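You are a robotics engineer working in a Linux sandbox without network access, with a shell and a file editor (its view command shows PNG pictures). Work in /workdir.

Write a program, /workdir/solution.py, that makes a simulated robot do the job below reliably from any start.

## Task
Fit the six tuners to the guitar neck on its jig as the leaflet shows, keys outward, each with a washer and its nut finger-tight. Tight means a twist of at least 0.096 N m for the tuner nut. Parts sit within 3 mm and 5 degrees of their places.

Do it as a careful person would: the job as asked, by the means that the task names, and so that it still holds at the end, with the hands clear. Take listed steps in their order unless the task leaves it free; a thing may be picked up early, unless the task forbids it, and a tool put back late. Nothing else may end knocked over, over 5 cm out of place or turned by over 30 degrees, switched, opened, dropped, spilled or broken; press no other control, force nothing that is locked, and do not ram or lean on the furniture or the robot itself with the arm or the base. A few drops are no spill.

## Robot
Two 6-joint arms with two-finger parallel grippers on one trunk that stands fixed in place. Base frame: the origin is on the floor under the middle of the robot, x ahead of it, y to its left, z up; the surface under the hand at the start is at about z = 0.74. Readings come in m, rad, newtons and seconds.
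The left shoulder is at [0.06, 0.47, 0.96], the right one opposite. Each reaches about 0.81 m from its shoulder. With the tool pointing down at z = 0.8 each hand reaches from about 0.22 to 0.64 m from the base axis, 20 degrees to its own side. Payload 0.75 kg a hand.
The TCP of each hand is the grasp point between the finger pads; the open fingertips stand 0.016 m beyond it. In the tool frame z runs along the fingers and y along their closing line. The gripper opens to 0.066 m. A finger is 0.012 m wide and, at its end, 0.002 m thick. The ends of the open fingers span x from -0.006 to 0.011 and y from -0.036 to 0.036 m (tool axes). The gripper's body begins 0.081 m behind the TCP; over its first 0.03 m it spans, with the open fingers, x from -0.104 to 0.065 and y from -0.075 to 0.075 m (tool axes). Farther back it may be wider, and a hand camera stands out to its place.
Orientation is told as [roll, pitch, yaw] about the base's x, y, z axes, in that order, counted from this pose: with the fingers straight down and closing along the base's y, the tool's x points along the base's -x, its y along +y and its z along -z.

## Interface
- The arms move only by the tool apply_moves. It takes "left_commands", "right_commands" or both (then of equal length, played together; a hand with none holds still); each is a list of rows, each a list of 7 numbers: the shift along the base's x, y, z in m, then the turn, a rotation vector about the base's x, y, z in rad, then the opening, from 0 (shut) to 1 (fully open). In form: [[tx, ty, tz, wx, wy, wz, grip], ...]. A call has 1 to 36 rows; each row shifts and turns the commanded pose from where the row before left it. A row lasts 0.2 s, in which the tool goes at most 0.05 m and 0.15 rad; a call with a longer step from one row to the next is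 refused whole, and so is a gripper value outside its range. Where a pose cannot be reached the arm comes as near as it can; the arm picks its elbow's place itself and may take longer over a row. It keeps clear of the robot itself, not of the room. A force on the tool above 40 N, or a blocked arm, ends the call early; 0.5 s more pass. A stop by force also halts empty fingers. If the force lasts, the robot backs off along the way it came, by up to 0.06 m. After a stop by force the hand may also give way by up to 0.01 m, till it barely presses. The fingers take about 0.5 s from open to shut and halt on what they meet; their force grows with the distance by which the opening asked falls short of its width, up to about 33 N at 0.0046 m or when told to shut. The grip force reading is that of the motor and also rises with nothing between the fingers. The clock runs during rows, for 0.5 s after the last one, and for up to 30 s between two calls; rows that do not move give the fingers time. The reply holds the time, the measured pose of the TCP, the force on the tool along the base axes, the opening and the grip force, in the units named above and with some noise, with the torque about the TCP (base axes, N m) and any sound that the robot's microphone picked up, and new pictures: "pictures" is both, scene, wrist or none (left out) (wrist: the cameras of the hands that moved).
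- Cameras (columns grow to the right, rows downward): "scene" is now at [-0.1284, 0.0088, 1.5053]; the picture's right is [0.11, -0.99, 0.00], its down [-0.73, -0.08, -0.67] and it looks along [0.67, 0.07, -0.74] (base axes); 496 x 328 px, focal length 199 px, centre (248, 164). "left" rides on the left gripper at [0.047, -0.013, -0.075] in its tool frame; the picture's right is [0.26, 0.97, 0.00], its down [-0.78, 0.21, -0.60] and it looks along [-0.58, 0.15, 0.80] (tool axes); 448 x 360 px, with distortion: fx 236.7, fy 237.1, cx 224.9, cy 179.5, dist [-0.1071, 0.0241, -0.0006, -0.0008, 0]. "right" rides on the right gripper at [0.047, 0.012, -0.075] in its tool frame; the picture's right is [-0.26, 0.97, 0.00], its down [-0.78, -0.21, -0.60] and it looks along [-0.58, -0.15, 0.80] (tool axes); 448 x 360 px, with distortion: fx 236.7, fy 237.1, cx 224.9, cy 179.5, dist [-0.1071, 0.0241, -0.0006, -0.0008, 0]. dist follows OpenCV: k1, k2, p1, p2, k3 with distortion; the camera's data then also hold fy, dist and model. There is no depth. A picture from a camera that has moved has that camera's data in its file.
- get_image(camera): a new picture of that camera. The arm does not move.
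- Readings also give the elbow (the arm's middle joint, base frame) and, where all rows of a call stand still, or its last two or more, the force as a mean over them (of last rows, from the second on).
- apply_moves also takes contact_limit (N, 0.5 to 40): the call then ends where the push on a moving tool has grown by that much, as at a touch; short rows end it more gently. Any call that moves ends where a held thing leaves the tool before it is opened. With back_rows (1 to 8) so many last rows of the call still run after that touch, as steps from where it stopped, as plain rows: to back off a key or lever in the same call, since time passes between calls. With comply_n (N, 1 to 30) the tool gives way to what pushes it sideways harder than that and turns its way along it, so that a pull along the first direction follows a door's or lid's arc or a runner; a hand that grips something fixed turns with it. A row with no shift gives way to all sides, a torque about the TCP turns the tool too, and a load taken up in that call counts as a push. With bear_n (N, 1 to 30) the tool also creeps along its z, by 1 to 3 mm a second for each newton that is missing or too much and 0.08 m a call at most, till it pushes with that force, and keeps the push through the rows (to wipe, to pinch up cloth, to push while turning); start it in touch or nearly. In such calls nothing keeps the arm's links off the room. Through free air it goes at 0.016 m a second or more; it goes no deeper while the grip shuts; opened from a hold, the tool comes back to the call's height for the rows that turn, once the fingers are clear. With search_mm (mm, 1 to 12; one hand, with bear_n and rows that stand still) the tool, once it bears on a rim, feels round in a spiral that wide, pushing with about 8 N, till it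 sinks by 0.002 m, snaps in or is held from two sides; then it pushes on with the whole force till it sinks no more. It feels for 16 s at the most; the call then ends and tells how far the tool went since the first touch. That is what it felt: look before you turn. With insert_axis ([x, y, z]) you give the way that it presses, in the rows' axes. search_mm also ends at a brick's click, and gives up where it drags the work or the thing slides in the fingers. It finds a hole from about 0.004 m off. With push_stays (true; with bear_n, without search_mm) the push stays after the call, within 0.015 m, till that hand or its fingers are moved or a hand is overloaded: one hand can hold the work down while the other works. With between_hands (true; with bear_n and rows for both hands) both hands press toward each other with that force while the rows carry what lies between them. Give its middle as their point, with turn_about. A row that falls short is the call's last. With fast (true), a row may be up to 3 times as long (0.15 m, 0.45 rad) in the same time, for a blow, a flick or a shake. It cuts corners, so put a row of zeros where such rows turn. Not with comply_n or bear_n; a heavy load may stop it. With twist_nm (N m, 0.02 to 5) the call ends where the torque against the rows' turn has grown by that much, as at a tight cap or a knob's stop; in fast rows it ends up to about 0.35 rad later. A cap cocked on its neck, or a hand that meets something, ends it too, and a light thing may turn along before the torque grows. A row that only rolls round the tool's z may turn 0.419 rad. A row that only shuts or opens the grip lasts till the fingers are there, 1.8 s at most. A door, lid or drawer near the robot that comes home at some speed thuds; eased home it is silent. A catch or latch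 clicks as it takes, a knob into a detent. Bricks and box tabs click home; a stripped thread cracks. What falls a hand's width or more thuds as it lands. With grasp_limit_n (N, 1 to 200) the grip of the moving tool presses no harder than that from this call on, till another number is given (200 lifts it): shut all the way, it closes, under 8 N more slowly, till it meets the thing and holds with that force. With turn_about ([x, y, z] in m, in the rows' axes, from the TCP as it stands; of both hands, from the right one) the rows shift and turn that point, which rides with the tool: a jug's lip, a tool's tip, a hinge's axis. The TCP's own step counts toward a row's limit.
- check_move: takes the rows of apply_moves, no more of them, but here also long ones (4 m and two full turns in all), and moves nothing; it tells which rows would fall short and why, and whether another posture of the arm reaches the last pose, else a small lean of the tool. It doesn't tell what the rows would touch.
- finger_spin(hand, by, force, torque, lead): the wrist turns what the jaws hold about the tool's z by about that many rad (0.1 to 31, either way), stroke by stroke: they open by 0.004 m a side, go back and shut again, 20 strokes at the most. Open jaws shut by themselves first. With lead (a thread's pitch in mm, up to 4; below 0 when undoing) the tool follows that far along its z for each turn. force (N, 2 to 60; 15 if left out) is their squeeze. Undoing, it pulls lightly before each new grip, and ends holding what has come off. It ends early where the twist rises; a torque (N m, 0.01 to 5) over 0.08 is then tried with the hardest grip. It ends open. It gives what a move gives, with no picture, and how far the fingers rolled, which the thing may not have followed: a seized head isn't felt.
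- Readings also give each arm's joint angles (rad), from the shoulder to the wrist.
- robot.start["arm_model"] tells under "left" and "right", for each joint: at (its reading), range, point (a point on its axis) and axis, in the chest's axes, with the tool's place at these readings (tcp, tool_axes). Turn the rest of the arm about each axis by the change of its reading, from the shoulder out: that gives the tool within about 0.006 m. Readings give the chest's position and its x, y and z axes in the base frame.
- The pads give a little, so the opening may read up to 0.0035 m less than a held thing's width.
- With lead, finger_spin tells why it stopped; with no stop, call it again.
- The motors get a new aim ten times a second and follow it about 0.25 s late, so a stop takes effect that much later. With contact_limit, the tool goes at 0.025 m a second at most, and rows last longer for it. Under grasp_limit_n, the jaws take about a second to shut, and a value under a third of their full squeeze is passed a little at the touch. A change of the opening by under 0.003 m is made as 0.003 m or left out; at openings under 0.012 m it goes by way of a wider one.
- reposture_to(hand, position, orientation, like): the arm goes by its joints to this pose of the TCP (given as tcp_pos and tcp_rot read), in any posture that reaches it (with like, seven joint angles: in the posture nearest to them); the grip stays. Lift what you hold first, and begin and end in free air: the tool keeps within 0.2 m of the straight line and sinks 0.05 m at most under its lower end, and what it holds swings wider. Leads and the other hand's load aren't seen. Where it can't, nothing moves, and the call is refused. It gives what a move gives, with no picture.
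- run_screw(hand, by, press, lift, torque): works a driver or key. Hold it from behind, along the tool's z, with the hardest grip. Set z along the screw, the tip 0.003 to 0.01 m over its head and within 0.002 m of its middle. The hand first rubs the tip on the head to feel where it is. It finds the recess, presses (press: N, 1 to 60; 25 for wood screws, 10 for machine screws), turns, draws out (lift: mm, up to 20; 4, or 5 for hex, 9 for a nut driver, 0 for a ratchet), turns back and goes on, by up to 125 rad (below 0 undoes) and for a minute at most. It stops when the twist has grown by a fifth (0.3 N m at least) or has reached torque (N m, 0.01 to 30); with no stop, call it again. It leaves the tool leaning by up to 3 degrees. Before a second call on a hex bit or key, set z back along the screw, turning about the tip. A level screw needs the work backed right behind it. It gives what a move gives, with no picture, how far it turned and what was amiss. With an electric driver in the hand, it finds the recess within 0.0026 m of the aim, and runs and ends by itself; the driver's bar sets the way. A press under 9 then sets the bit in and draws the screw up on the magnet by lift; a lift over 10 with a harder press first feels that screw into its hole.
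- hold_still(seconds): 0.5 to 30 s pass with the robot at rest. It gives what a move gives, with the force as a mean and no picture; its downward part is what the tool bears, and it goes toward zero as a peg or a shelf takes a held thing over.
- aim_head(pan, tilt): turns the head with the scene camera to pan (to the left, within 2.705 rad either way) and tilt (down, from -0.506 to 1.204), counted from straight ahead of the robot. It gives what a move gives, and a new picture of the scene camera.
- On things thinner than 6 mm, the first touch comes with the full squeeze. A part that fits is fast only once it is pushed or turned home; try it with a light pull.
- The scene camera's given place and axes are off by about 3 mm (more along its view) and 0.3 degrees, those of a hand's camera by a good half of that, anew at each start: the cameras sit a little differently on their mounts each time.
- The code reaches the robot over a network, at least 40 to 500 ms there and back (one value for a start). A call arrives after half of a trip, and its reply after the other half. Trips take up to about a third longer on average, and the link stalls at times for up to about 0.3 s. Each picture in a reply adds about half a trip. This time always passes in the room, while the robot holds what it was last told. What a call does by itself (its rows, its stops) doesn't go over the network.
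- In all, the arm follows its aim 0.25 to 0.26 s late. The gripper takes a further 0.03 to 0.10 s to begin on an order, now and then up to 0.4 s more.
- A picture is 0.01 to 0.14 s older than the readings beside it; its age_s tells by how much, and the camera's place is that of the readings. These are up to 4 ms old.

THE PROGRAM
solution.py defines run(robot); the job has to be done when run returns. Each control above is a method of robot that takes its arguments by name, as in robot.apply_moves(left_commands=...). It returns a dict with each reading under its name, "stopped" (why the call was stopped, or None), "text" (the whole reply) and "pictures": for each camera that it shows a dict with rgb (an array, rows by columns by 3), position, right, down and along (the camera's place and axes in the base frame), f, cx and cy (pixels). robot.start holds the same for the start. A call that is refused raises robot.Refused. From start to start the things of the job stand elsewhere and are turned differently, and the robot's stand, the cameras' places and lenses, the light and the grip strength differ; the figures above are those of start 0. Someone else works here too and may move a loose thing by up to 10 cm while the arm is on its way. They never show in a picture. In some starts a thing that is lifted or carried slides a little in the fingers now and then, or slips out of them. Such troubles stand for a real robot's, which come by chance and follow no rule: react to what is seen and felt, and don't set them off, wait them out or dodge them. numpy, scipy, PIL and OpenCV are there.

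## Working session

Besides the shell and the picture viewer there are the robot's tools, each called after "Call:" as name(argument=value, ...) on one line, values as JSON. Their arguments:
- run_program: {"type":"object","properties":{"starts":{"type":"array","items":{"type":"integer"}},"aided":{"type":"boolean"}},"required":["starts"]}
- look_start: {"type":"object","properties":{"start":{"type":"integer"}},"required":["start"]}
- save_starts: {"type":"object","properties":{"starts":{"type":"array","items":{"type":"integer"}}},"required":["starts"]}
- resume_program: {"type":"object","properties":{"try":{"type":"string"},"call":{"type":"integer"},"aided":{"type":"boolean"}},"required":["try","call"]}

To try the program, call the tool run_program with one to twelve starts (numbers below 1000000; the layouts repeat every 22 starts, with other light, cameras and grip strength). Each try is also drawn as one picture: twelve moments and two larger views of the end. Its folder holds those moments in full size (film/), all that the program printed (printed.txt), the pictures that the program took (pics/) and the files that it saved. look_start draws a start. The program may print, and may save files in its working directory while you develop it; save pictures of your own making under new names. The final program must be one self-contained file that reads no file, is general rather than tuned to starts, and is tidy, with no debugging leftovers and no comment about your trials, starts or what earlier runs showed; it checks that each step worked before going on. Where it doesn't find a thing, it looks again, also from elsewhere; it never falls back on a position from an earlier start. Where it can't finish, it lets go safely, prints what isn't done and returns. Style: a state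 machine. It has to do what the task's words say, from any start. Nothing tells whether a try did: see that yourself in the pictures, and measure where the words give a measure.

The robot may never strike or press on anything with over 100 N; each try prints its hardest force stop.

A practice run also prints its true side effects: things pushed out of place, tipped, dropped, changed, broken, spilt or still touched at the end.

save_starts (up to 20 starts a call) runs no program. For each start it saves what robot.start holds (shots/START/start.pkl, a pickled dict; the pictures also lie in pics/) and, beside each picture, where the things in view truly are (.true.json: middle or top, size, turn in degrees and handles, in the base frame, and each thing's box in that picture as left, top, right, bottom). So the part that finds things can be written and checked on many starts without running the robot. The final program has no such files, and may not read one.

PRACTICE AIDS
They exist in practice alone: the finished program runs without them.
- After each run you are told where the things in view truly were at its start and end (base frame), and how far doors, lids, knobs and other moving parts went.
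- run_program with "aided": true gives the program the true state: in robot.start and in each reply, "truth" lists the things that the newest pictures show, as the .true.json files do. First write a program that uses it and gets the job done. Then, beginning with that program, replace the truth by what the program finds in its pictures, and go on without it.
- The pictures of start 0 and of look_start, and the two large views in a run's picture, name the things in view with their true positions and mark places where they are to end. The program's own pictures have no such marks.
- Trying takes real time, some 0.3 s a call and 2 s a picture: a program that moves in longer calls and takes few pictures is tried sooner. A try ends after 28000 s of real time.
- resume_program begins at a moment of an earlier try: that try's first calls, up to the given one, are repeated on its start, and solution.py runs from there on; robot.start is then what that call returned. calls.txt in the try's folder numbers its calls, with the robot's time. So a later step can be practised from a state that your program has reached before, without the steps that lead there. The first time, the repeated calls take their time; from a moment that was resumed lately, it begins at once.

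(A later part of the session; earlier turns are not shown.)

```bash
cd /workdir/dev && cat src/20_view.py src/30_fingers_plate.py src/40_tuner.py src/45_neck.py src/50_board.py src/60_room.py
```

```text
# ---------------------------------------------------------------- pictures

def camera_pose(picture):
    u, _, vt = np.linalg.svd(np.array([picture["right"], picture["down"], picture["along"]], float).T)
    return frame(u @ vt, picture["position"])


def sample(image, uv):
    if image.ndim == 3:
        return np.stack([sample(channel, uv) for channel in cv2.split(image)], -1)
    return map_coordinates(image, [uv[..., 1], uv[..., 0]], order=1, cval=np.nan)


class View:
    """A picture together with its camera's pose and lens."""

    def __init__(self, picture, hand=None):
        self.rgb = picture["rgb"].astype(np.float32)
        self.red, self.green, self.blue = cv2.split(self.rgb)
        self.grey = self.rgb.mean(2)
        self.focal = np.array([picture["f"], picture.get("fy", picture["f"])])
        self.centre = np.array([picture["cx"], picture["cy"]])
        self.lens = np.array(picture.get("dist", np.zeros(5)), float)
        self.hidden = np.zeros(self.grey.shape, np.uint8)
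        self.pose = camera_pose(picture)
        if hand:
            self.joints, self.opening, self.tool = hand.joints, hand.opening, hand.pose
            self.pose = self.tool @ hand.mount
            for side in (-1, 1):
                self.hide(place(self.tool, finger_hull(side, self.opening)), 2)

    @property
    def eye(self):
        return self.pose[:3, 3]

    def project(self, points):
        local = (np.asarray(points) - self.eye) @ self.pose[:3, :3]
        depth = np.maximum(local[..., 2], MM)
        x, y = local[..., 0] / depth, local[..., 1] / depth
        r2 = np.minimum(x * x + y * y, 3)
        k1, k2, p1, p2, k3 = self.lens
        gain = 1 + r2 * (k1 + r2 * (k2 + r2 * k3))
        return np.stack([x * gain + 2 * p1 * x * y + p2 * (r2 + 2 * x * x),
                         y * gain + p1 * (r2 + 2 * y * y) + 2 * p2 * x * y], -1) * self.focal + self.centre

    def at_height(self, uv, z):
        """Where the rays through the pixels meet the level z."""
        matrix = np.array([[self.focal[0], 0, self.centre[0]], [0, self.focal[1], self.centre[1]], [0, 0, 1]])
        xy = cv2.undistortPoints(np.asarray(uv, float).reshape(-1, 1, 2), matrix, self.lens).reshape(-1, 2)
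        rays = np.c_[xy, np.ones(len(xy))] @ self.pose[:3, :3].T
        return self.eye + rays * ((z - self.eye[2]) / np.minimum(rays[:, 2], -1e-3))[:, None]

    def silhouette(self, points, margin=0):
        mask = np.zeros_like(self.hidden)
        hull = cv2.convexHull(np.round(np.clip(self.project(points), -2000, 2000) * 8).astype(np.int32))
        cv2.fillConvexPoly(mask, hull, 1, shift=3)
        return cv2.dilate(mask, np.ones((2 * margin + 1,) * 2, np.uint8)) if margin else mask

    def hide(self, points, margin=0):
        """Leave out the part of the picture that a convex body covers."""
        self.hidden |= self.silhouette(points, margin)

    def open_at(self, uv):
        return sample(self.hidden.astype(np.float32), uv) < 0.01

    def plan(self, image, T, half, step):
        """The image as seen from above on the xy plane of T; NaN where it is hidden."""
        xs, ys = (np.arange(-round(h / step), round(h / step) + 1) * step for h in half)
        grid = np.stack(np.meshgrid(xs, ys, [0.0], indexing="ij"), -1)[:, :, 0]
        uv = self.project(place(T, grid))
        return np.where(self.open_at(uv), sample(image, uv), np.nan)


class Edges:
    """Points on a thing's outline, across which a grey image brightens along `normals`, or a colour image changes."""

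    def __init__(self, image, points, tangents, normals, step, weight=1.0, check=None):
        self.image, self.points, self.tangents, self.normals = image, points, tangents, normals
        self.step, self.weight, self.check = step, weight, check

    def measure(self, view, T, radius):
        """Search the picture across each projected point for the edge; gives the hits."""
        uv = view.project(place(T, self.points))
        along = unit(view.project(place(T, self.points + self.tangents * 1e-4)) - uv)
        across = along[:, ::-1] * [1, -1]
        outward = view.project(place(T, self.points + self.normals * 1e-4)) - uv
        across *= np.sign((outward * across).sum(1))[:, None]
        offsets = np.arange(-radius - 1.5, radius + 1.51, 0.5)
        profile = sample(self.image, uv[:, None] + across[:, None] * offsets[:, None])
        rise = profile[:, 4:] - profile[:, :-4]
        rise = np.nan_to_num(norm(rise, 2) if rise.ndim == 3 else rise, nan=-999)
        best = np.clip(rise.argmax(1), 1, rise.shape[1] - 2)
        before, peak, after = (rise[np.arange(len(rise)), best + k] for k in (-1, 0, 1))
        offset = offsets[best + 2] + 0.25 * (before - after) / np.minimum(before - 2 * peak + after, -1e-6)
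        good = (peak > self.step) & (peak >= np.maximum(before, after)) & (np.minimum(before, after) > -900)
        hits = uv + across * np.where(good, offset, 0)[:, None]
        visible = view.open_at(uv)
        good &= visible & view.open_at(hits)
        if self.check:
            good &= self.check(hits, across)
        return self.points[good], hits[good], across[good], np.full(good.sum(), self.weight), visible.sum()


class Fit:
    """The pose at which a thing's outline matches a picture, near a guess with the given spread along `axes`."""

    def __init__(self, view, outline, guess, spread, radii=(6, 4, 2.5, 1.5), axes=np.eye(3)):
        x = np.zeros(6)

        def pose(x):
            return frame(rot(axes @ x[3:]) @ guess[:3, :3], guess[:3, 3] + axes @ x[:3])

        def misses(x):
            return ((view.project(place(pose(x), points)) - hits) * across).sum(1)

        for radius in radii:
            found = [edges.measure(view, pose(x), radius) for edges in outline(view, pose(x))]
            points, hits, across, weights = (np.concatenate([f[k] for f in found]) for k in range(4))
            scale = max(0.4, radius / 4)
            for _ in range(4):
                miss = misses(x)
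                J = np.stack([(misses(x + 1e-6 * e) - miss) / 1e-6 for e in np.eye(6)], 1)
                w = weights / (1 + (miss / scale) ** 2) / (2 * scale) ** 2
                information = J.T @ (J * w[:, None])
                x = x - np.linalg.solve(information + np.diag(spread ** -2), J.T @ (w * miss) + x / spread ** 2)
        self.pose = pose(x)
        self.count = int((np.abs(misses(x)) < 0.8).sum())
        self.share = self.count / max(sum(f[4] for f in found), 1)


def spread(across, height, tilt, yaw):
    return np.array([across * MM, across * MM, height * MM, tilt * DEG, tilt * DEG, yaw * DEG])


def facing(view, T, points, normals):
    """Which of the upright walls under these points the camera sees."""
    return ((place(inverse(T), view.eye) - points) * normals).sum(1) > 0


class Pattern:
    """What a level thing looks like from above: polygons that are bright (+), dark (-) or either (0)."""

    def __init__(self, step, *layers):
        self.step = step
        cells = np.ceil(np.abs(np.vstack([corners[:, :2] for corners, _ in layers])).max(0) / step).astype(int)
        self.half, values = cells * step, np.zeros(2 * cells + 1, np.float32)
        for corners, value in layers:
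            cv2.fillPoly(values, [np.round((corners[:, :2] / step + cells)[:, ::-1] * 8).astype(np.int32)], value, shift=3)
        self.values = np.where(values > 0, values / values[values > 0].sum(), values / -values[values < 0].sum())

    def search(self, view, image, guess, reach, yaws):
        """The best pose within reach of the guess, and how well it matches (up to 1)."""
        matches = []
        for yaw in yaws:
            T = guess @ flat((0, 0, 0), yaw * DEG)
            plan = np.ma.masked_invalid(view.plan(image, T, self.half + reach, self.step))
            plan = plan.filled(plan.mean() if plan.count() else 0).astype(np.float32)
            contrast, mean, power = (cv2.matchTemplate(values, weights / 2, cv2.TM_CCORR) for values, weights in
                                     ((plan, self.values), (plan, np.abs(self.values)), (plan ** 2, np.abs(self.values))))
            scores = contrast / np.sqrt(np.maximum(power - mean ** 2, 0) + 150)
            shift = np.unravel_index(scores.argmax(), scores.shape) - (np.array(scores.shape) - 1) / 2
            matches.append((T @ flat([*shift * self.step, 0]), float(scores.max())))
        return max(matches, key=lambda match: match[1])


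def grown(corners, margin):
    return corners + np.sign(corners - corners.mean(0)) * margin


def disc(centre, radius):
    return circle((*centre[:2], 0), radius, 16)[0]


def level(T, z):
    """The pose set upright at the height z."""
    return flat([*T[:2, 3], z], yaw_of(T))


# ---------------------------------------------------------------- the fingers in the picture

def finger_outline(view, _):
    back, across = np.linspace(0.002, 0.04, 14), np.linspace(0.2, 0.8, 7)
    half, parts = view.opening / 2, []
    for side in (-1, 1):
        parts += [(np.c_[TIP_X[0] - 0.3775 * back, side * (half + 0.109 * back), TIP_Z - back],
                   np.tile([0.3775, -side * 0.109, 1], (14, 1)), np.tile([-1, 0, 0], (14, 1))),
                  (np.c_[TIP_X[0] + np.ptp(TIP_X) * across, np.full(7, side * half), np.full(7, TIP_Z)],
                   np.tile([1, 0, 0], (7, 1)), np.tile([0, 0, 1], (7, 1))),
                  (np.c_[TIP_X[1] + 0.0002 + 0.211 * back, side * (half + 0.0031 + 0.405 * back), TIP_Z - back][:7],
                   np.tile([-0.211, -side * 0.405, 1], (7, 1)), np.tile([0.3, side, 0], (7, 1)))]
    return [Edges(view.rgb.max(2), *joined(parts), 10)]


# ---------------------------------------------------------------- the jig

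PLATE_TOP, POCKET_DEPTH = 0.756, 0.004
PLATE = rectangle(-0.0431, 0.0431, -0.077, 0.073)
POCKET = rectangle(-0.01025, 0.01025, -0.0113, 0.0113)
SEATS = np.array([[x, y, 0] for y in (0.038, 0, -0.038) for x in (0.025, -0.025)])
JIG_POINTS = np.vstack([lattice(steps(-0.07, 0.07, 0.007), steps(-0.09, 0.085, 0.007), [-0.004]),
                        lattice(steps(-0.043, 0.043, 0.005), steps(-0.077, 0.073, 0.005), [0]),
                        lattice(steps(-0.048, 0.048, 0.008), steps(0.085, 0.56, 0.008), [-0.004]),
                        lattice(steps(-0.048, 0.048, 0.008), steps(0.48, 0.54, 0.008), [0.01, 0.03])])
PLATE_PATTERN = Pattern(MM, (grown(PLATE, 0.011), -1), (PLATE, 1), *[(POCKET + seat[:2], -3) for seat in SEATS])
LEAFLET_PATTERN = Pattern(4 * MM, (rectangle(-0.02, 0.02, -0.28, 0.28), -1), (rectangle(0, 0.02, -0.225, 0.225), 0),
                          (rectangle(0, 0.02, -0.205, 0.205), 1))


def is_red(view):
    return (view.red > 1.9 * view.green) & (view.red > 1.9 * view.blue) & (view.red > 60)


def plate_outline(view, T):
    parts = [polygon(PLATE, 0, 0.004, 0.03)]
    for seat in SEATS:
        points, tangents, normals = polygon(POCKET + seat[:2], 0, 0.003)
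        parts.append((points, tangents, -normals))
    points, tangents, normals = joined(parts)
    wall = facing(view, T, points, normals)
    redness, red = view.red - 1.45 * view.green, is_red(view).astype(np.float32)

    def red_inside(hits, across):
        return sample(red, hits + 3 * across) > 0.5

    return [Edges(redness, points[k], tangents[k], -normals[k], 12, weight, red_inside)
            for k, weight in ((~wall, 1.0), (wall, 0.01))]


def locate_plate(view, guess):
    """The plate's pose in a hand picture whose camera may be a few centimetres and degrees off."""
    rough, _ = PLATE_PATTERN.search(view, is_red(view) * 100.0, guess, 0.05, np.arange(-10, 11, 2.5))
    return Fit(view, plate_outline, rough, spread(20, 20, 8, 8), (12, 9, 6, 4, 2.5, 1.5, 1.5))


def find_leaflet(scene, plate):
    """The middle of the leaflet's lower edge, with x pointing to its back."""
    return LEAFLET_PATTERN.search(scene, scene.blue, level(moved(plate, [0.17, 0.2, 0]), TABLE), np.array([0.11, 0.2]),
                                  np.arange(-25, 26, 2))


def fit_mount(hand, views):
    """The camera's place on the hand, from where the fingers show in its pictures."""
    view = views[0]
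    view.rgb = np.sort([v.rgb for v in views], axis=0)[-2]
    view.hidden[:] = 0
    view.pose = hand.given_mount
    tries = [Fit(view, finger_outline, flat(shift), spread(6, 6, 0.15, 0.15), (12, 9, 6, 4, 2.5, 1.5))
             for shift in np.vstack([np.zeros(3), np.eye(3), -np.eye(3)]) * 0.003]
    fit = max(tries, key=lambda f: f.count)
    return inverse(fit.pose) @ hand.given_mount, fit.share


def calibrate(sightings, plate):
    """Solve for each arm's joint offsets and for the plate's pose.

    sightings: for each hand a list of (joints, the plate's pose in the camera frame).
    """
    hands = list(sightings)
    mounts = [hand.mount for hand in hands]
    prior = np.r_[[0.008, 0.008, 2 * DEG], np.tile(np.r_[[0.03, 0.015, 0.015, 0.08, 0.04, 0.04], [0.002] * 3,
                                                         [0.3 * MM] * 3, [0.2 * DEG] * 3], len(hands))]

    def apply(x):
        for hand, mount, own in zip(hands, mounts, x[3:].reshape(len(hands), -1)):
            hand.offsets, hand.shift = own[:6], own[6:9]
            hand.mount = turned(moved(mount, own[9:12]), rot(own[12:]), np.array([0, 0, TIP_Z]))
        return moved(plate, [x[0], x[1], 0]) @ flat((0, 0, 0), x[2])

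    def misses(x):
        T, out = apply(x), []
        for hand in hands:
            for joints, seen in sightings[hand]:
                S = hand.pose_at(joints) @ hand.mount @ seen
                out += [(S[:3, 3] - T[:3, 3]) / (0.4 * MM), rotvec(S[:3, :3] @ T[:3, :3].T) / (0.15 * DEG)]
        return np.concatenate(out + [x / prior])

    solution = least_squares(misses, np.zeros(len(prior)), x_scale=prior, loss="soft_l1", f_scale=2)
    return apply(solution.x), np.sqrt(np.mean(solution.fun ** 2))


# ---------------------------------------------------------------- the tuners
# A tuner's frame stands at the foot of its post, with the key along +x.

PINCH = np.array([0.003, 0, 0.008])
BODY, BODY_TOP = rectangle(-0.0096, 0.0096, -0.0106, 0.0106), 0.0114
BUSH_RADIUS, BUSH_TOP, POST_RADIUS, POST_TOP = 0.0049, 0.033, 0.0028, 0.0433
KEY_MIDDLE, KEY_TOP = 0.0307, 0.011
KEY = np.array([[KEY_MIDDLE + 0.0083 * np.sign(c) * abs(c) ** 0.725, 0.01055 * np.sign(s) * abs(s) ** 0.725]
                for c, s in circle((0, 0, 0), 1, 28)[0][:, :2]])
TUNER_BASE_POINTS = np.vstack([lattice(steps(-0.01, 0.01, 0.004), steps(-0.011, 0.011, 0.004), [0.012]),
                               lattice(steps(0.022, 0.039, 0.004), steps(-0.0105, 0.0105, 0.004), [KEY_TOP])])
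TUNER_POINTS = np.vstack([TUNER_BASE_POINTS, cylinder(BUSH_RADIUS, 0.018, 0.024), cylinder(BUSH_RADIUS, 0.028, BUSH_TOP),
                          cylinder(POST_RADIUS, 0.038, POST_TOP)])


def in_sight(view, T, points, solids, margin=1):
    """Which of the points lie clear of the solids' outlines in the picture."""
    cover = sum(view.silhouette(place(T, solid), margin) for solid in solids).astype(np.float32)
    return sample(cover, view.project(place(T, points))) < 0.01


def tuner_outline(view, T):
    points, tangents, normals = polygon(KEY, KEY_TOP, 1, 0.25)
    wall = facing(view, T, points, normals)
    parts = [((points, tangents, normals), ~wall, 1.0), ((points, tangents, normals), wall, 0.3),
             (polygon(BODY, BODY_TOP, 0.0015), True, 0.6)]
    solids = [cylinder(BUSH_RADIUS, BODY_TOP, BUSH_TOP), cylinder(POST_RADIUS, BUSH_TOP, POST_TOP),
              prism(rectangle(0.01, 0.0225, -0.002, 0.002), 0.007, 0.011)]
    edges = []
    for (points, tangents, normals), chosen, weight in parts:
        keep = chosen & in_sight(view, T, points, solids)
        edges.append(Edges(view.blue, points[keep], tangents[keep], -normals[keep], 10, weight))
    return edges


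def flanks(view, T, centre, radius, low, high):
    """The two lines along which the camera's rays graze an upright cylinder."""
    aside = np.cross(UP, unit((place(inverse(T), view.eye) - centre) * [1, 1, 0]))
    axis = centre + steps(low, high, 0.0007)[:, None] * UP
    return joined([(axis + side * radius, np.tile(UP, (len(axis), 1)), np.tile(side, (len(axis), 1))) for side in (aside, -aside)])


def post_edges(view, T, foot=np.zeros(3)):
    return joined([circle(foot + UP * POST_TOP, POST_RADIUS - 0.0004, 20), flanks(view, T, foot, POST_RADIUS, 0.036, POST_TOP - MM)])


def whole_tuner_outline(view, T):
    return tuner_outline(view, T) + [Edges(view.rgb, *post_edges(view, T), 14, 0.6)]


def tuner_in_hand(view, guess):
    """The pose of a tuner pinched by its bush; the pads leave it free only along their faces."""
    pads = np.c_[np.cross(view.tool[:3, 1], UP), view.tool[:3, 1], UP]
    freedom = np.r_[np.array([2, 0.2, 2]) * MM, np.array([0.4, 4, 6]) * DEG]
    pinch = place(view.tool, PINCH)
    loose = Fit(view, whole_tuner_outline, guess, freedom, (4, 3, 2, 1.5, 1.5), pads)
    if loose.share > 0.6 and norm(loose.pose[:3, 3] - guess[:3, 3]) < 1.3 * MM and angle_between(loose.pose, guess) < 3.5 * DEG:
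        return Fit(view, whole_tuner_outline, guess, spread(0.7, 0.2, 0.7, 2), (3, 2, 1.5, 1.5))
    guesses = [turned(raised(guess, drop * MM), rot(pads[:, 1] * swing * DEG) @ rot_z(yaw * DEG), pinch)
               for drop in (0, -4) for swing in (-10, 0, 10) for yaw in (-12, 0, 12)]
    return max([loose] + [Fit(view, whole_tuner_outline, T, freedom, (8, 5, 3, 2, 1.5), pads) for T in guesses],
               key=lambda fit: fit.share * np.sqrt(fit.count))


def sits_flat(view, seat):
    """Whether the tuner stands upright in its pocket rather than with an edge on the rim."""
    upright, *cocked = [Fit(view, whole_tuner_outline, seat @ frame(rot(axis * 11 * DEG), UP * 0.002 * norm(axis)),
                            spread(0.7, 0.5, 2, 2), (4, 3, 2, 1.5, 1.5))
                        for axis in (np.zeros(3), *circle((0, 0, 0), 1, 8)[0])]
    print("sits", upright.count, round(upright.share, 2), round(max(fit.share for fit in cocked), 2))
    return upright.share > max(0.45, max(fit.share for fit in cocked) - 0.08)


def find_tuners(view):
    """Fits of the upright tuners that a hand picture shows well."""
    step, half = 0.0015, 0.3
    below = flat([*view.eye[:2], TABLE + KEY_TOP])
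    plan = view.plan(view.blue, below, (half, half), step)
    light = np.log(np.nan_to_num(plan, nan=np.nanmedian(plan)) + 8).astype(np.float32)
    round_spot = cv2.getStructuringElement(cv2.MORPH_ELLIPSE, (9, 9))
    solid = cv2.morphologyEx(light, cv2.MORPH_OPEN, round_spot)
    raised_spots = cv2.morphologyEx(solid, cv2.MORPH_TOPHAT, cv2.getStructuringElement(cv2.MORPH_ELLIPSE, (19, 19)))
    _, _, stats, centres = cv2.connectedComponentsWithStats((raised_spots > 0.35).astype(np.uint8))
    probes = np.array([[x, y, BODY_TOP] for x in (-0.007, 0, 0.007) for y in (-0.008, 0.008)]
                      + [[x, 0, KEY_TOP] for x in (0.013, 0.016, 0.019)])
    gaps = np.array([[x, y, KEY_TOP] for x in (0.014, 0.018) for y in (-0.009, -0.006, 0.006, 0.009)])
    fits = []
    for area, centre in zip(stats[1:, 4] * step ** 2, centres[1:]):
        key = place(below, [*(centre[::-1] * step - half), -KEY_TOP])
        if not 1.5e-4 < area < 6e-4 or norm(key[:2] - view.eye[:2]) > 1.6 * (view.eye[2] - TABLE):
            continue

        def contrast(T):
            on, off = (np.nan_to_num(sample(view.blue, view.project(place(T, p)))) for p in (probes, gaps))
            return np.sqrt(on).mean() - np.sqrt(off).mean()

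        guess = max((flat(key, yaw) @ flat([-KEY_MIDDLE, 0, 0]) for yaw in np.arange(0, 360, 5) * DEG), key=contrast)
        fit = Fit(view, tuner_outline, guess, spread(4, 1.0, 0.3, 10), (3, 2.5, 1.5, 1.5))
        if fit.share > 0.66 and fit.count > 42:
            fits.append(fit)
    return fits
# ---------------------------------------------------------------- the neck
# Its frame stands on the headstock's face, amid the six holes, with the heel along +y.

HEAD_THICKNESS, HOLE_RADIUS, FRETBOARD_TOP = 0.015, 0.00522, 0.012
NECK_BALANCE, NECK_SEAT = 0.243, 0.012 + HEAD_THICKNESS - POCKET_DEPTH
HEAD = np.array([[-0.012, -0.086], [0.041, -0.072], [0.039, 0.06], [0.024, 0.077], [-0.024, 0.077], [-0.039, 0.06],
                 [-0.041, -0.066]])
HEAD_POINTS = lattice(steps(-0.041, 0.041, 0.004), steps(-0.082, 0.09, 0.004), [0])
NECK_POINTS = np.vstack([HEAD_POINTS, lattice(steps(-0.027, 0.027, 0.006), steps(0.094, 0.548, 0.006), [FRETBOARD_TOP + 0.002])])
HEAD_PATTERN = Pattern(3 * MM, (rectangle(-0.056, 0.056, -0.1, 0.14), -1), (rectangle(-0.024, 0.024, 0.07, 0.1), 1), (HEAD, 1))
HOLES_PATTERN = Pattern(MM, *[(disc(seat, radius), value) for radius, value in ((0.009, 1), (0.005, -1)) for seat in SEATS])


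def holes_outline(view, T):
    return [Edges(view.red, *joined([circle(seat, HOLE_RADIUS, 20) for seat in SEATS]), 25)]


def locate_neck(view, guess, reach=0.03, turn=21):
    rough, _ = HOLES_PATTERN.search(view, view.red, guess, reach, np.arange(-turn, turn + 1, 3))
    return Fit(view, holes_outline, rough, spread(5, 5, 3, 4), (8, 6, 4, 2.5, 1.5, 1.5))


# ---------------------------------------------------------------- the peg board, washers and nuts
# A washer's or nut's frame stands in the middle of its top face; a nut has flats towards +x and -x.

BOARD, BOARD_TOP, PEG_TOP = rectangle(-0.0725, 0.0725, -0.055, 0.055), TABLE + 0.012, 0.008
WASHER_RADIUS, WASHER_THICKNESS = 0.009, 0.0016
NUT_WIDTH, NUT_THICKNESS, BORE_RADIUS = 0.014, 0.0062, 0.005
HEXAGON = circle((0, 0, 0), NUT_WIDTH / np.sqrt(3), 6)[0][:, :2] @ rot_z(np.pi / 2)[:2, :2].T
WASHER_PEGS = lattice([-0.051, -0.017], [-0.034, 0, 0.034], [PEG_TOP + WASHER_THICKNESS])
NUT_PEGS = lattice([0.017, 0.051], [-0.034, 0, 0.034], [PEG_TOP + NUT_THICKNESS])
BOARD_POINTS = lattice(steps(-0.0725, 0.0725, 0.005), steps(-0.055, 0.055, 0.005), [0])
BOARD_PATTERN = Pattern(3 * MM, (grown(BOARD, 0.015), -1), (BOARD, 1),
                        *[(disc(peg, 0.011), 0) for peg in (*WASHER_PEGS, *NUT_PEGS)])


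def board_outline(view, T):
    points, tangents, normals = polygon(BOARD, 0, 0.005, 0.06)
    wall = facing(view, T, points, normals)
    return [Edges(view.blue, points[k], tangents[k], -normals[k], 20, weight) for k, weight in ((~wall, 1.0), (wall, 0.2))]


def locate_board(view, guess, reach=0.03):
    """The board's pose, with +x towards the end that has more brass on it."""
    rough, _ = BOARD_PATTERN.search(view, view.blue, guess, reach, np.arange(-24, 25, 3))
    fit = Fit(view, board_outline, rough, spread(4, 1.5, 0.3, 3), (8, 6, 4, 2.5, 1.5))
    ring = np.vstack([circle(peg, 0.0061, 12)[0] for peg in NUT_PEGS])
    ends = [fit.pose, fit.pose @ flat((0, 0, 0), np.pi)]
    fit.pose = max(ends, key=lambda T: np.nansum(sample(view.green - view.blue, view.project(place(T, ring)))))
    return fit


def washer_outline(view, T):
    parts = []
    for radius, outward in ((WASHER_RADIUS, 1), (HOLE_RADIUS, -1)):
        points, tangents, normals = circle((0, 0, 0), radius, int(radius * 4400))
        wall = facing(view, T, points, outward * normals)
        parts.append((points - UP * WASHER_THICKNESS * wall[:, None], tangents, outward * normals))
    return [Edges(view.rgb.max(2), *joined(parts), 12)]


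def nut_outline(view, T):
    top, bottom = polygon(HEXAGON, 0, 0.0012), polygon(HEXAGON, -NUT_THICKNESS, 0.0012)
    wall = facing(view, T, top[0], top[2])
    return [Edges(view.rgb, *joined([top, [column[wall] for column in bottom], circle((0, 0, 0), BORE_RADIUS, 24)]), 14)]


# ---------------------------------------------------------------- what stands where

STAND_POINTS = np.vstack([lattice([STAND_FRONT + 0.008], steps(-0.7, 0.7, 0.008), steps(0.77, STAND_TOP + 0.008, 0.012)),
                          lattice([0.08, 0.11, 0.14], steps(-0.7, 0.7, 0.02), [STAND_TOP + 0.008])])
LEAFLET_POINTS = np.array([[LEAFLET_SLOPE * z - 0.008, y, z] for y in steps(-LEAFLET_SIZE[0] - 0.008, LEAFLET_SIZE[0] + 0.008, 0.012)
                           for z in steps(0, LEAFLET_SIZE[1] + 0.008, 0.012)])


class Room:
    """The last seen poses of the things on the table."""

    def __init__(self):
        self.plate = self.leaflet = self.neck = self.board = None
        self.loose_tuners = []
        self.seated = []
        self.used_spots = []

    def seat(self, index):
        """The pose of a tuner in its pocket, key outward."""
        return self.plate @ flat(SEATS[index] - UP * POCKET_DEPTH, 0 if SEATS[index, 0] > 0 else np.pi)

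    def obstacles(self, apart_from=None):
        """Points on everything that the gripper must not touch, leaving out the part at the given pose."""
        things = [(np.eye(4), STAND_POINTS), (self.plate, JIG_POINTS), (self.leaflet, LEAFLET_POINTS),
                  (self.neck, NECK_POINTS), (self.board, BOARD_POINTS)]
        parts = [(T, TUNER_POINTS) for T in self.loose_tuners + [self.seat(k) for k in self.seated]]
        if self.board is not None:
            parts += [(self.board @ flat([*peg[:2], 0]), cylinder(WASHER_RADIUS, PEG_TOP, PEG_TOP + NUT_THICKNESS))
                      for peg in (*WASHER_PEGS, *NUT_PEGS)]
        things += [(T, points) for T, points in parts if apart_from is None or apart(T, apart_from) > 0.008]
        return np.vstack([place(T, points) for T, points in things if T is not None])


def apart(A, B):
    return norm(A[:2, 3] - B[:2, 3])
```

```bash
cd /workdir/dev && cat src/70_job.py
```

```text
# ---------------------------------------------------------------- the job

SURVEY_SPOTS = [(0.3, -0.32), (0.5, -0.4), (0.65, -0.2), (0.28, -0.12), (0.61, -0.03), (0.42, 0.05), (0.58, 0.15), (0.68, -0.38),
                (0.68, -0.08), (0.24, -0.42), (0.22, -0.22), (0.22, -0.03), (0.42, -0.25), (0.42, -0.1), (0.55, -0.12),
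                (0.42, -0.52), (0.6, -0.52), (0.42, 0.22), (0.55, 0.05), (0.3, 0.12)]

TUNER_LEANS, TUNER_AZIMUTHS = lattice([0, 12, 22, 30, 38, 45, -12, -24, -36, -44, -51], range(0, 360, 10), [0]).T[:2]
TUNER_GRIPS = np.array([tool_at(UP * (0.025 if lean > -40 else 0.029), attitude(azimuth * DEG, lean * DEG),
                                PINCH + UP * (0 if lean > -40 else 0.003)) for lean, azimuth in zip(TUNER_LEANS, TUNER_AZIMUTHS)])
CARRYING_COST = 0.6 * (TUNER_LEANS / 45) ** 2
SEATING_COST = (CARRYING_COST + np.where(TUNER_LEANS < -24, np.inf, 1.2 * (TUNER_LEANS / 45) ** 2)
                + np.interp(np.abs(wrap(TUNER_AZIMUTHS, 360)), [0, 40, 70, 100, 135, 160], [4, 2.5, 0.6, 0, 0, 0.4]))
REGRIP_COST = 2.0


class Lost(Trouble):
    """The part is no longer between the fingers."""


class Job:
    """A state machine: each state is a method that does one step, checks it and returns the next state."""

    def __init__(self, robot):
        self.robot = robot
        self.left, self.right = self.hands = [Hand(robot, name) for name in ("left", "right")]
        self.room = Room()

    # ------------------------------------------------------------ looking

    def park(self, hand):
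        spot = frame(attitude(0, 0), hand.shoulder + [0.24, 0.05 * np.sign(hand.shoulder[1]), 0])
        if norm(hand.pose[:3, 3] - spot[:3, 3]) > 0.03:
            hand.travel(spot, 0.87)

    def take(self, hand):
        """Have the table to this hand alone."""
        self.park(self.left if hand is self.right else self.right)
        return hand

    def overview(self, pan=0.0):
        for hand in self.hands:
            self.park(hand)
        return View(self.robot.aim_head(pan=pan, tilt=0.9)["pictures"]["scene"])

    def viewpoints(self, hand, target, distance):
        """Free poses from which the hand's camera looks at the target, with a cost for each."""
        eye = hand.mount[:3, 3] + hand.mount[:3, 2] * distance
        poses = np.array([tool_at(target, attitude(yaw * DEG, lean * DEG), eye)
                          for yaw in range(0, 360, 12) for lean in (37, 25, 12, 0, -12, -24)])
        obstacles = self.room.obstacles()
        poses = poses[hand.margin(poses) > 0.1]
        poses = [T for T in poses if OPEN_HAND.clearance(T, obstacles) > 0.012]
        return [(tilt_of(T @ hand.mount @ frame(rot_y(np.pi))) + 0.08 * abs(hand.joints_for(T)[5] - hand.joints[5])
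                 + 0.3 * (hand is self.left), hand, T) for T in poses]

    def look_at(self, target, distance, hands=None, alone=True):
        """A hand picture of the target, from as nearly above as an arm can get."""
        for further in (1, 1.3, 1.7):
            choices = [c for hand in hands or self.hands for c in self.viewpoints(hand, target, distance * further)]
            if choices:
                _, hand, T = min(choices, key=lambda choice: choice[0])
                if alone:
                    self.take(hand)
                hand.grip = 1.0
                hand.travel(T)
                return hand.look()
        raise Trouble("no camera gets a view of the place")

    # ------------------------------------------------------------ getting ready

    def find_things(self):
        room = self.room
        for pan in (0.0, 0.2, -0.2):
            scene = self.overview(pan)
            room.plate, plate = PLATE_PATTERN.search(scene, is_red(scene) * 100.0, flat([0.48, 0, PLATE_TOP]),
                                                     np.array([0.2, 0.3]), (-5, 0, 5))
            room.leaflet, leaflet = find_leaflet(scene, room.plate)
            scene.hide(place(room.plate, JIG_POINTS))
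            room.neck, neck = HEAD_PATTERN.search(scene, scene.red - scene.blue, flat([0.33, 0, TABLE + HEAD_THICKNESS]),
                                                  np.array([0.2, 0.3]), range(-20, 21, 5))
            room.board, board = BOARD_PATTERN.search(scene, scene.blue, flat([0.5, -0.2, BOARD_TOP]), 0.3, range(0, 180, 6))
            print("scores", plate, leaflet, neck, board)
            if min(plate, leaflet, neck, board) > 0.3:
                for hand in self.hands:
                    hand.leaflet = room.leaflet
                return self.calibrate_arms
        raise Trouble("the jig, the neck or the peg board was not found")

    def calibrate_arms(self):
        sightings = {}
        for hand in self.hands:
            self.take(hand)
            poses = []
            for distance in (0.187, 0.24, 0.3):
                if len(poses) < 20:
                    poses += [T for _, _, T in self.viewpoints(hand, self.room.plate[:3, 3], distance) if T[2, 3] > 0.81]
            chosen = [max(poses, key=lambda T: hand.joints_for(T)[5])]
            while len(chosen) < 6:
                chosen.append(max(poses, key=lambda T: min(angle_between(T, S) + 3 * norm(T[:3, 2] - S[:3, 2]) for S in chosen)))
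            views, sightings[hand] = [], []
            for T in sorted(chosen, key=lambda T: hand.joints_for(T)[5]):
                hand.travel(T)
                views.append(hand.look())
                fit = locate_plate(views[-1], self.room.plate)
                if fit.share > 0.5:
                    sightings[hand].append((hand.joints, inverse(views[-1].pose) @ fit.pose))
            hand.mount, share = fit_mount(hand, views)
            print(hand.name, len(sightings[hand]), "fingers", share)
        self.room.plate, misfit = calibrate(sightings, self.room.plate)
        print("plate", self.room.plate[:3, 3] * 1e3, yaw_of(self.room.plate) / DEG, misfit)
        return self.survey

    def note_tuners(self, view):
        """Add the loose tuners that the picture shows to the list, or put their poses right."""
        room = self.room
        for fit in find_tuners(view):
            T = level(fit.pose, TABLE)
            if min(apart(T, room.seat(k)) for k in range(6)) > 0.03:
                room.loose_tuners = [S for S in room.loose_tuners if apart(S, T) > 0.018] + [T]

    def survey(self):
        room = self.room
        view = self.look_at(room.board[:3, 3], 0.22)
        fit = locate_board(view, room.board)
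        room.board = level(fit.pose, BOARD_TOP)
        print("board", fit.share, fit.pose[:3, 3] * 1e3, yaw_of(fit.pose) / DEG)
        self.note_tuners(view)
        view = self.look_at(room.neck[:3, 3], 0.19)
        fit = locate_neck(view, room.neck)
        room.neck = level(fit.pose, TABLE + HEAD_THICKNESS)
        print("neck", fit.share, fit.pose[:3, 3] * 1e3, yaw_of(fit.pose) / DEG)
        self.note_tuners(view)
        return self.search_tuners

    def search_tuners(self):
        room = self.room
        for spot in SURVEY_SPOTS:
            if len(room.loose_tuners) + len(room.seated) >= 6:
                break
            self.note_tuners(self.look_at(np.array([*spot, TABLE]), 0.22))
        print([(*(T[:2, 3] * 1e3).round(), round(yaw_of(T) / DEG)) for T in room.loose_tuners])
        if not room.loose_tuners:
            raise Trouble("no more tuners were found")
        return self.choose_tuner

    # ------------------------------------------------------------ tuners into the pockets

    def efforts(self, part, grips, opening=None):
        """For each hand and grip, how awkward it is at the part's pose; with an opening, also whether it is free."""
        poses = part @ grips
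        margins = np.array([np.minimum(hand.margin(poses), hand.margin(raised(poses, 0.06))) for hand in self.hands])
        costs = np.where(margins > 0.01, 0.15 / (0.05 + np.abs(margins)), np.inf)
        if opening:
            shape, obstacles = Shape(opening), self.room.obstacles(apart_from=part)
            obstacles = obstacles[norm(obstacles - part[:3, 3], 1) < 0.26]
            for k in np.flatnonzero(np.isfinite(costs).any(0)):
                gap = shape.clearance(poses[k], obstacles)
                costs[:, k] += np.interp(gap, [0.002, 0.006], [1, 0]) if gap > 0.002 else np.inf
        return costs

    def free_spots(self, tuner):
        """Poses on the bare table, amid the things that are known to stand on it, where this tuner could be set down."""
        room = self.room
        known = np.array([T[:2, 3] for T in (room.plate, room.neck, room.board, *room.loose_tuners)] + room.used_spots)
        faces = ConvexHull(known).equations
        obstacles = room.obstacles(apart_from=tuner)[::3, :2]
        spots = [*lattice(steps(0.24, 0.72, 0.03), steps(-0.5, 0.2, 0.03), [0])[:, :2], tuner[:2, 3]]
        spots = [p for p in spots if (faces[:, :2] @ p + faces[:, 2]).max() < 0.01 and norm(obstacles - p, 1).min() > 0.05]
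        return [flat([*p, TABLE], yaw) for p in spots for yaw in np.arange(0, 360, 30) * DEG + p.sum() * 50]

    def choose_tuner(self):
        """Choose a tuner and a grip that puts it into the next pocket, or else sets it down where such a grip will do."""
        room = self.room
        if len(room.seated) == 6:
            return self.find_neck
        if not room.loose_tuners:
            return self.search_tuners
        self.seat = max(set(range(6)) - set(room.seated), key=lambda k: norm(room.seat(k)[:3, 3] - self.right.shoulder))
        seating = self.efforts(room.seat(self.seat), TUNER_GRIPS, 0.024) + SEATING_COST
        picks = [self.efforts(T, TUNER_GRIPS, 0.032) + CARRYING_COST for T in room.loose_tuners]
        plans = [(pick + seating, 0, T, None) for pick, T in zip(picks, room.loose_tuners)]
        if min(plan[0].min() for plan in plans) > seating.min() + REGRIP_COST:
            for pick, T in zip(picks, room.loose_tuners):
                def by_way_of(spot, opening=None):
                    there = self.efforts(spot, TUNER_GRIPS, opening)
                    onward = min((there + CARRYING_COST + seating).min(), 20 + 30 * norm(spot[:3, 3] - self.right.shoulder))
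                    return pick + there, REGRIP_COST + onward + 2 * apart(spot, T), T, spot

                rough = sorted(map(by_way_of, self.free_spots(T)), key=lambda plan: plan[0].min() + plan[1])
                plans += [by_way_of(plan[3], 0.032) for plan in rough[:24:3]]
        costs, onward, self.tuner, self.spot = min(plans, key=lambda plan: plan[0].min() + plan[1])
        if not np.isfinite(costs.min()):
            raise Trouble("no tuner can be reached")
        hand, grip = np.unravel_index(costs.argmin(), costs.shape)
        self.hand, self.grip = self.hands[hand], TUNER_GRIPS[grip]
        print("plan", self.hand.name, self.tuner[:2, 3] * 1e3, "lean", TUNER_LEANS[grip], "az", TUNER_AZIMUTHS[grip], "cost", round(costs.min(), 2),
              "seat", self.seat, "spot", None if self.spot is None else (self.spot[:2, 3] * 1e3, round(onward, 1)))
        return self.pick_tuner

    def forget(self, tuner):
        self.room.used_spots.append(tuner[:2, 3])
        self.room.loose_tuners = [T for T in self.room.loose_tuners if apart(T, tuner) > 0.018]

    def pick_tuner(self):
        room, hand, planned = self.room, self.hand, self.tuner
        view = self.look_at(place(planned, [0.012, 0, 0.01]), 0.17, [hand])
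        self.forget(planned)
        self.note_tuners(view)
        tuner = min(room.loose_tuners, key=lambda T: apart(T, planned), default=None)
        if tuner is None or apart(tuner, planned) > 0.012 or angle_between(tuner, planned) > 10 * DEG:
            print("tuner not at its place")
            return self.search_tuners
        hand.grip = 0.03 / FULL_OPENING
        hand.travel(raised(tuner @ self.grip, 0.03))
        good_view = (tuner @ self.grip @ hand.mount)[2, 2] < -0.4
        if good_view:
            fit = Fit(hand.look(), whole_tuner_outline, tuner, spread(3, 0.3, 0.1, 5))
            print("near", fit.count, round(fit.share, 2), (fit.pose[:3, 3] - tuner[:3, 3]) * 1e3)
            if fit.share < 0.45:
                return self.choose_tuner
            tuner = level(fit.pose, TABLE)
        self.forget(tuner)
        hand.go(tuner @ self.grip, 0.008)
        hand.settle(tuner @ self.grip, PINCH)
        hand.set_opening(0)
        if not 0.0045 < hand.opening < 0.0105:
            print("bad grip", hand.opening)
            self.let_go(hand, 0.03)
            return self.search_tuners
        if good_view:
            tuner = Fit(hand.look(), whole_tuner_outline, tuner, spread(2, 0.1, 0.5, 2), (4, 2.5, 1.5, 1.5)).pose
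        self.held = inverse(hand.pose) @ tuner
        return self.seat_tuner if self.spot is None else self.set_tuner_down

    def let_go(self, hand, opening, rise=0.03):
        hand.set_opening(opening)
        hand.go(raised(hand.pose, rise), 0.01)

    def carry(self, goal, height):
        self.hand.travel(goal, height)
        self.check_grip()

    def check_grip(self):
        if self.hand.opening < 0.003:
            raise Lost("a part slipped out of the fingers")

    def set_tuner_down(self):
        hand = self.hand
        goal = self.spot @ inverse(self.held)
        self.carry(raised(goal, 0.008), CLEAR_LEVEL + 0.02)
        hand.settle(raised(goal, 0.004), self.held[:3, 3], across=3 * MM, height=1.5 * MM, angle=2 * DEG)
        self.lower(goal, -1.0 * MM, 5)
        self.check_grip()
        self.room.loose_tuners.append(level(hand.pose @ self.held, TABLE))
        self.let_go(hand, 0.026)
        return self.choose_tuner

    def lower(self, goal, depth, most, step=1.5 * MM):
        """Take the held part down in small steps until it is at the depth over its goal; gives the height reached."""
        for _ in range(most):
            error = self.hand.error(goal, self.held[:3, 3])
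            if -error[2] < depth:
                break
            self.hand.nudge(np.r_[0.7 * error[:2], -step], self.held[:3, 3])
        return -self.hand.error(goal, self.held[:3, 3])[2]

    def seat_tuner(self):
        """Line the tuner up just over its pocket, by one picture of both, and lower it in."""
        room, hand = self.room, self.hand
        rim = raised(room.seat(self.seat), POCKET_DEPTH)
        self.carry(raised(rim @ inverse(self.held), 0.007), CLEAR_LEVEL + 0.02)
        for attempt in range(5):
            for turn in range(7):
                view = hand.look()
                fit = tuner_in_hand(view, hand.pose @ self.held)
                d = inverse(hand.pose @ self.held) @ fit.pose
                if turn == 0:
                    print("in hand", fit.count, round(fit.share, 2), d[:3, 3] * 1e3, rotvec(d[:3, :3]) / DEG)
                if fit.share > 0.45 and (turn == 0 or norm(d[:3, 3]) > 1.2 * MM or angle_between(d, np.eye(4)) > 3 * DEG):
                    self.held = inverse(hand.pose) @ fit.pose
                plate = Fit(view, plate_outline, room.plate, spread(1, 1, 0.1, 0.1), (4, 3, 2, 1.5)).pose
                goal = plate @ inverse(room.plate) @ rim @ inverse(self.held)
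                twist = rotvec(goal[:3, :3] @ hand.pose[:3, :3].T)
                if abs(twist[2]) < 0.5 * DEG and norm(twist[:2]) < 2 * DEG:
                    break
                hand.go(raised(goal, 0.005))
                self.check_grip()
            settled = hand.settle(raised(goal, 0.0015), self.held[:3, 3], across=0.2 * MM, height=0.9 * MM, angle=np.pi, tries=40)
            height = self.lower(goal, -2.5 * MM, 4)
            print("  try", attempt, "turns", turn, settled, "height %.1f" % (height * 1e3), (plate[:3, 3] - room.plate[:3, 3]) * 1e3)
            self.check_grip()
            if height < -1.3 * MM:
                self.let_go(hand, 0.024)
                return self.check_tuner
            hand.nudge(UP * 0.007)
        raise Trouble("a tuner does not go into its pocket")

    def check_tuner(self):
        room, hand = self.room, self.hand
        hand.set_opening(0.045)
        view = hand.look()
        plate = Fit(view, plate_outline, room.plate, spread(1, 1, 0.1, 0.1), (4, 3, 2, 1.5)).pose
        seat = plate @ inverse(room.plate) @ room.seat(self.seat)
        print("truth", [(t['tilt'], t['foot_top_z']) for t in truths(self.robot, 'tuner') if norm(np.array(t['centre'][:2]) - place(seat, [0.0145, 0, 0])[:2]) < 0.02])
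        if sits_flat(view, seat):
            room.seated.append(self.seat)
            return self.choose_tuner
        hand.set_opening(0.024)
        hand.go(seat @ self.grip, 0.008)
        hand.settle(seat @ self.grip, PINCH)
        hand.set_opening(0)
        self.held = inverse(hand.pose) @ raised(seat, 0.002)
        return self.seat_tuner

    # ------------------------------------------------------------ the neck onto the posts

    def find_neck(self):
        room = self.room
        fit = locate_neck(self.look_at(room.neck[:3, 3], 0.2, [self.right]), room.neck)
        print("neck", fit.share, fit.pose[:3, 3] * 1e3, rotvec(fit.pose[:3, :3]) / DEG)
        room.neck = level(fit.pose, TABLE + HEAD_THICKNESS)
        return self.pick_neck

    def sight_neck(self, guess, reach=0.02):
        fit = locate_neck(self.right.look(), guess, reach, 6)
        print("  neck", round(fit.share, 2), fit.pose[:3, 3] * 1e3, rotvec(fit.pose[:3, :3]) / DEG, "vs guess", (fit.pose[:3, 3] - guess[:3, 3]) * 1e3,
              "op %.1f" % (self.left.opening * 1e3))
        return fit.pose

    def pick_neck(self):
        room, hand = self.room, self.left
        self.hand = hand
        self.grip = tool_at([0, NECK_BALANCE, 0.009], attitude(-np.pi / 2, 0))
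        hand.grip = 0.06 / FULL_OPENING
        hand.travel(raised(room.neck @ self.grip, 0.04))
        room.neck = level(self.sight_neck(room.neck), TABLE + HEAD_THICKNESS)
        hand.settle(raised(room.neck @ self.grip, 0.025), across=1.5 * MM, height=3 * MM)
        hand.go(room.neck @ self.grip, 0.008)
        hand.settle(room.neck @ self.grip, across=1.0 * MM, height=1.0 * MM, angle=1.5 * DEG)
        hand.set_opening(0)
        neck = self.sight_neck(room.neck)
        self.held = inverse(hand.pose) @ neck
        return self.lift_neck

    def lift_neck(self):
        room, hand = self.room, self.left
        for k in range(4):
            hand.go(raised(hand.pose, 0.008), 0.004)
            print("tool", hand.pose[:3, 3] * 1e3, rotvec(hand.pose[:3, :3] @ (room.neck @ self.grip)[:3, :3].T) / DEG, hand.reply["left_ft_force"], hand.reply["left_moment"])
            self.sight_neck(hand.pose @ self.held)
        self.robot.hold_still(seconds=10)
        self.held = inverse(hand.pose) @ self.sight_neck(hand.pose @ self.held)
        return self.carry_neck

    def carry_neck(self):
        room, hand = self.room, self.left
        seated = raised(room.plate, NECK_SEAT)
        view = self.look_at(raised(seated, 0.015)[:3, 3], 0.17, [self.right], alone=False)
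        plate = Fit(view, plate_outline, room.plate, spread(1, 1, 0.2, 0.2), (4, 3, 2, 1.5))
        print("plate", plate.share, (plate.pose[:3, 3] - room.plate[:3, 3]) * 1e3, rotvec(plate.pose[:3, :3]) / DEG)
        self.goal = raised(plate.pose, NECK_SEAT)
        over = raised(self.goal, 0.048) @ inverse(self.held)
        hand.go(raised(hand.pose, over[2, 3] - hand.pose[2, 3]), 0.01)
        hand.go(over, 0.015)
        self.held = inverse(hand.pose) @ self.sight_neck(hand.pose @ self.held)
        return self.lower_neck

    def lower_neck(self):
        room, hand = self.room, self.left
        for _ in range(10):
            twist = rotvec((hand.pose @ self.held)[:3, :3] @ self.goal[:3, :3].T)
            if abs(twist[2]) < 0.2 * DEG and abs(twist[0]) < 0.5 * DEG and abs(twist[1]) < 1.2 * DEG:
                break
            hand.go(raised(self.goal, 0.04) @ inverse(self.held))
            self.held = inverse(hand.pose) @ self.sight_neck(hand.pose @ self.held)
        for height in (34, 29, 24, 21, 18, 15, 12, 9, 6, 3, 0, -3):
            goal = raised(self.goal, height * MM) @ inverse(self.held)
            ok = hand.settle(goal, self.held[:3, 3], across=0.4 * MM, height=1.0 * MM, angle=np.pi, tries=10 if height > 20 else 2)
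            print(height, ok, hand.reply["left_ft_force"])
            self.held = inverse(hand.pose) @ self.sight_neck(hand.pose @ self.held)
        hand.go(raised(hand.pose, -0.006), 0.003)
        self.sight_neck(self.goal)
        self.let_go(hand, 0.062, 0.05)
        room.neck = self.sight_neck(self.goal)
        print(truths(self.robot, "guitar neck"), [(t['tilt'], t['foot_top_z']) for t in truths(self.robot, 'tuner')])
        return self.choose_washer

    def choose_washer(self):
        return None
```

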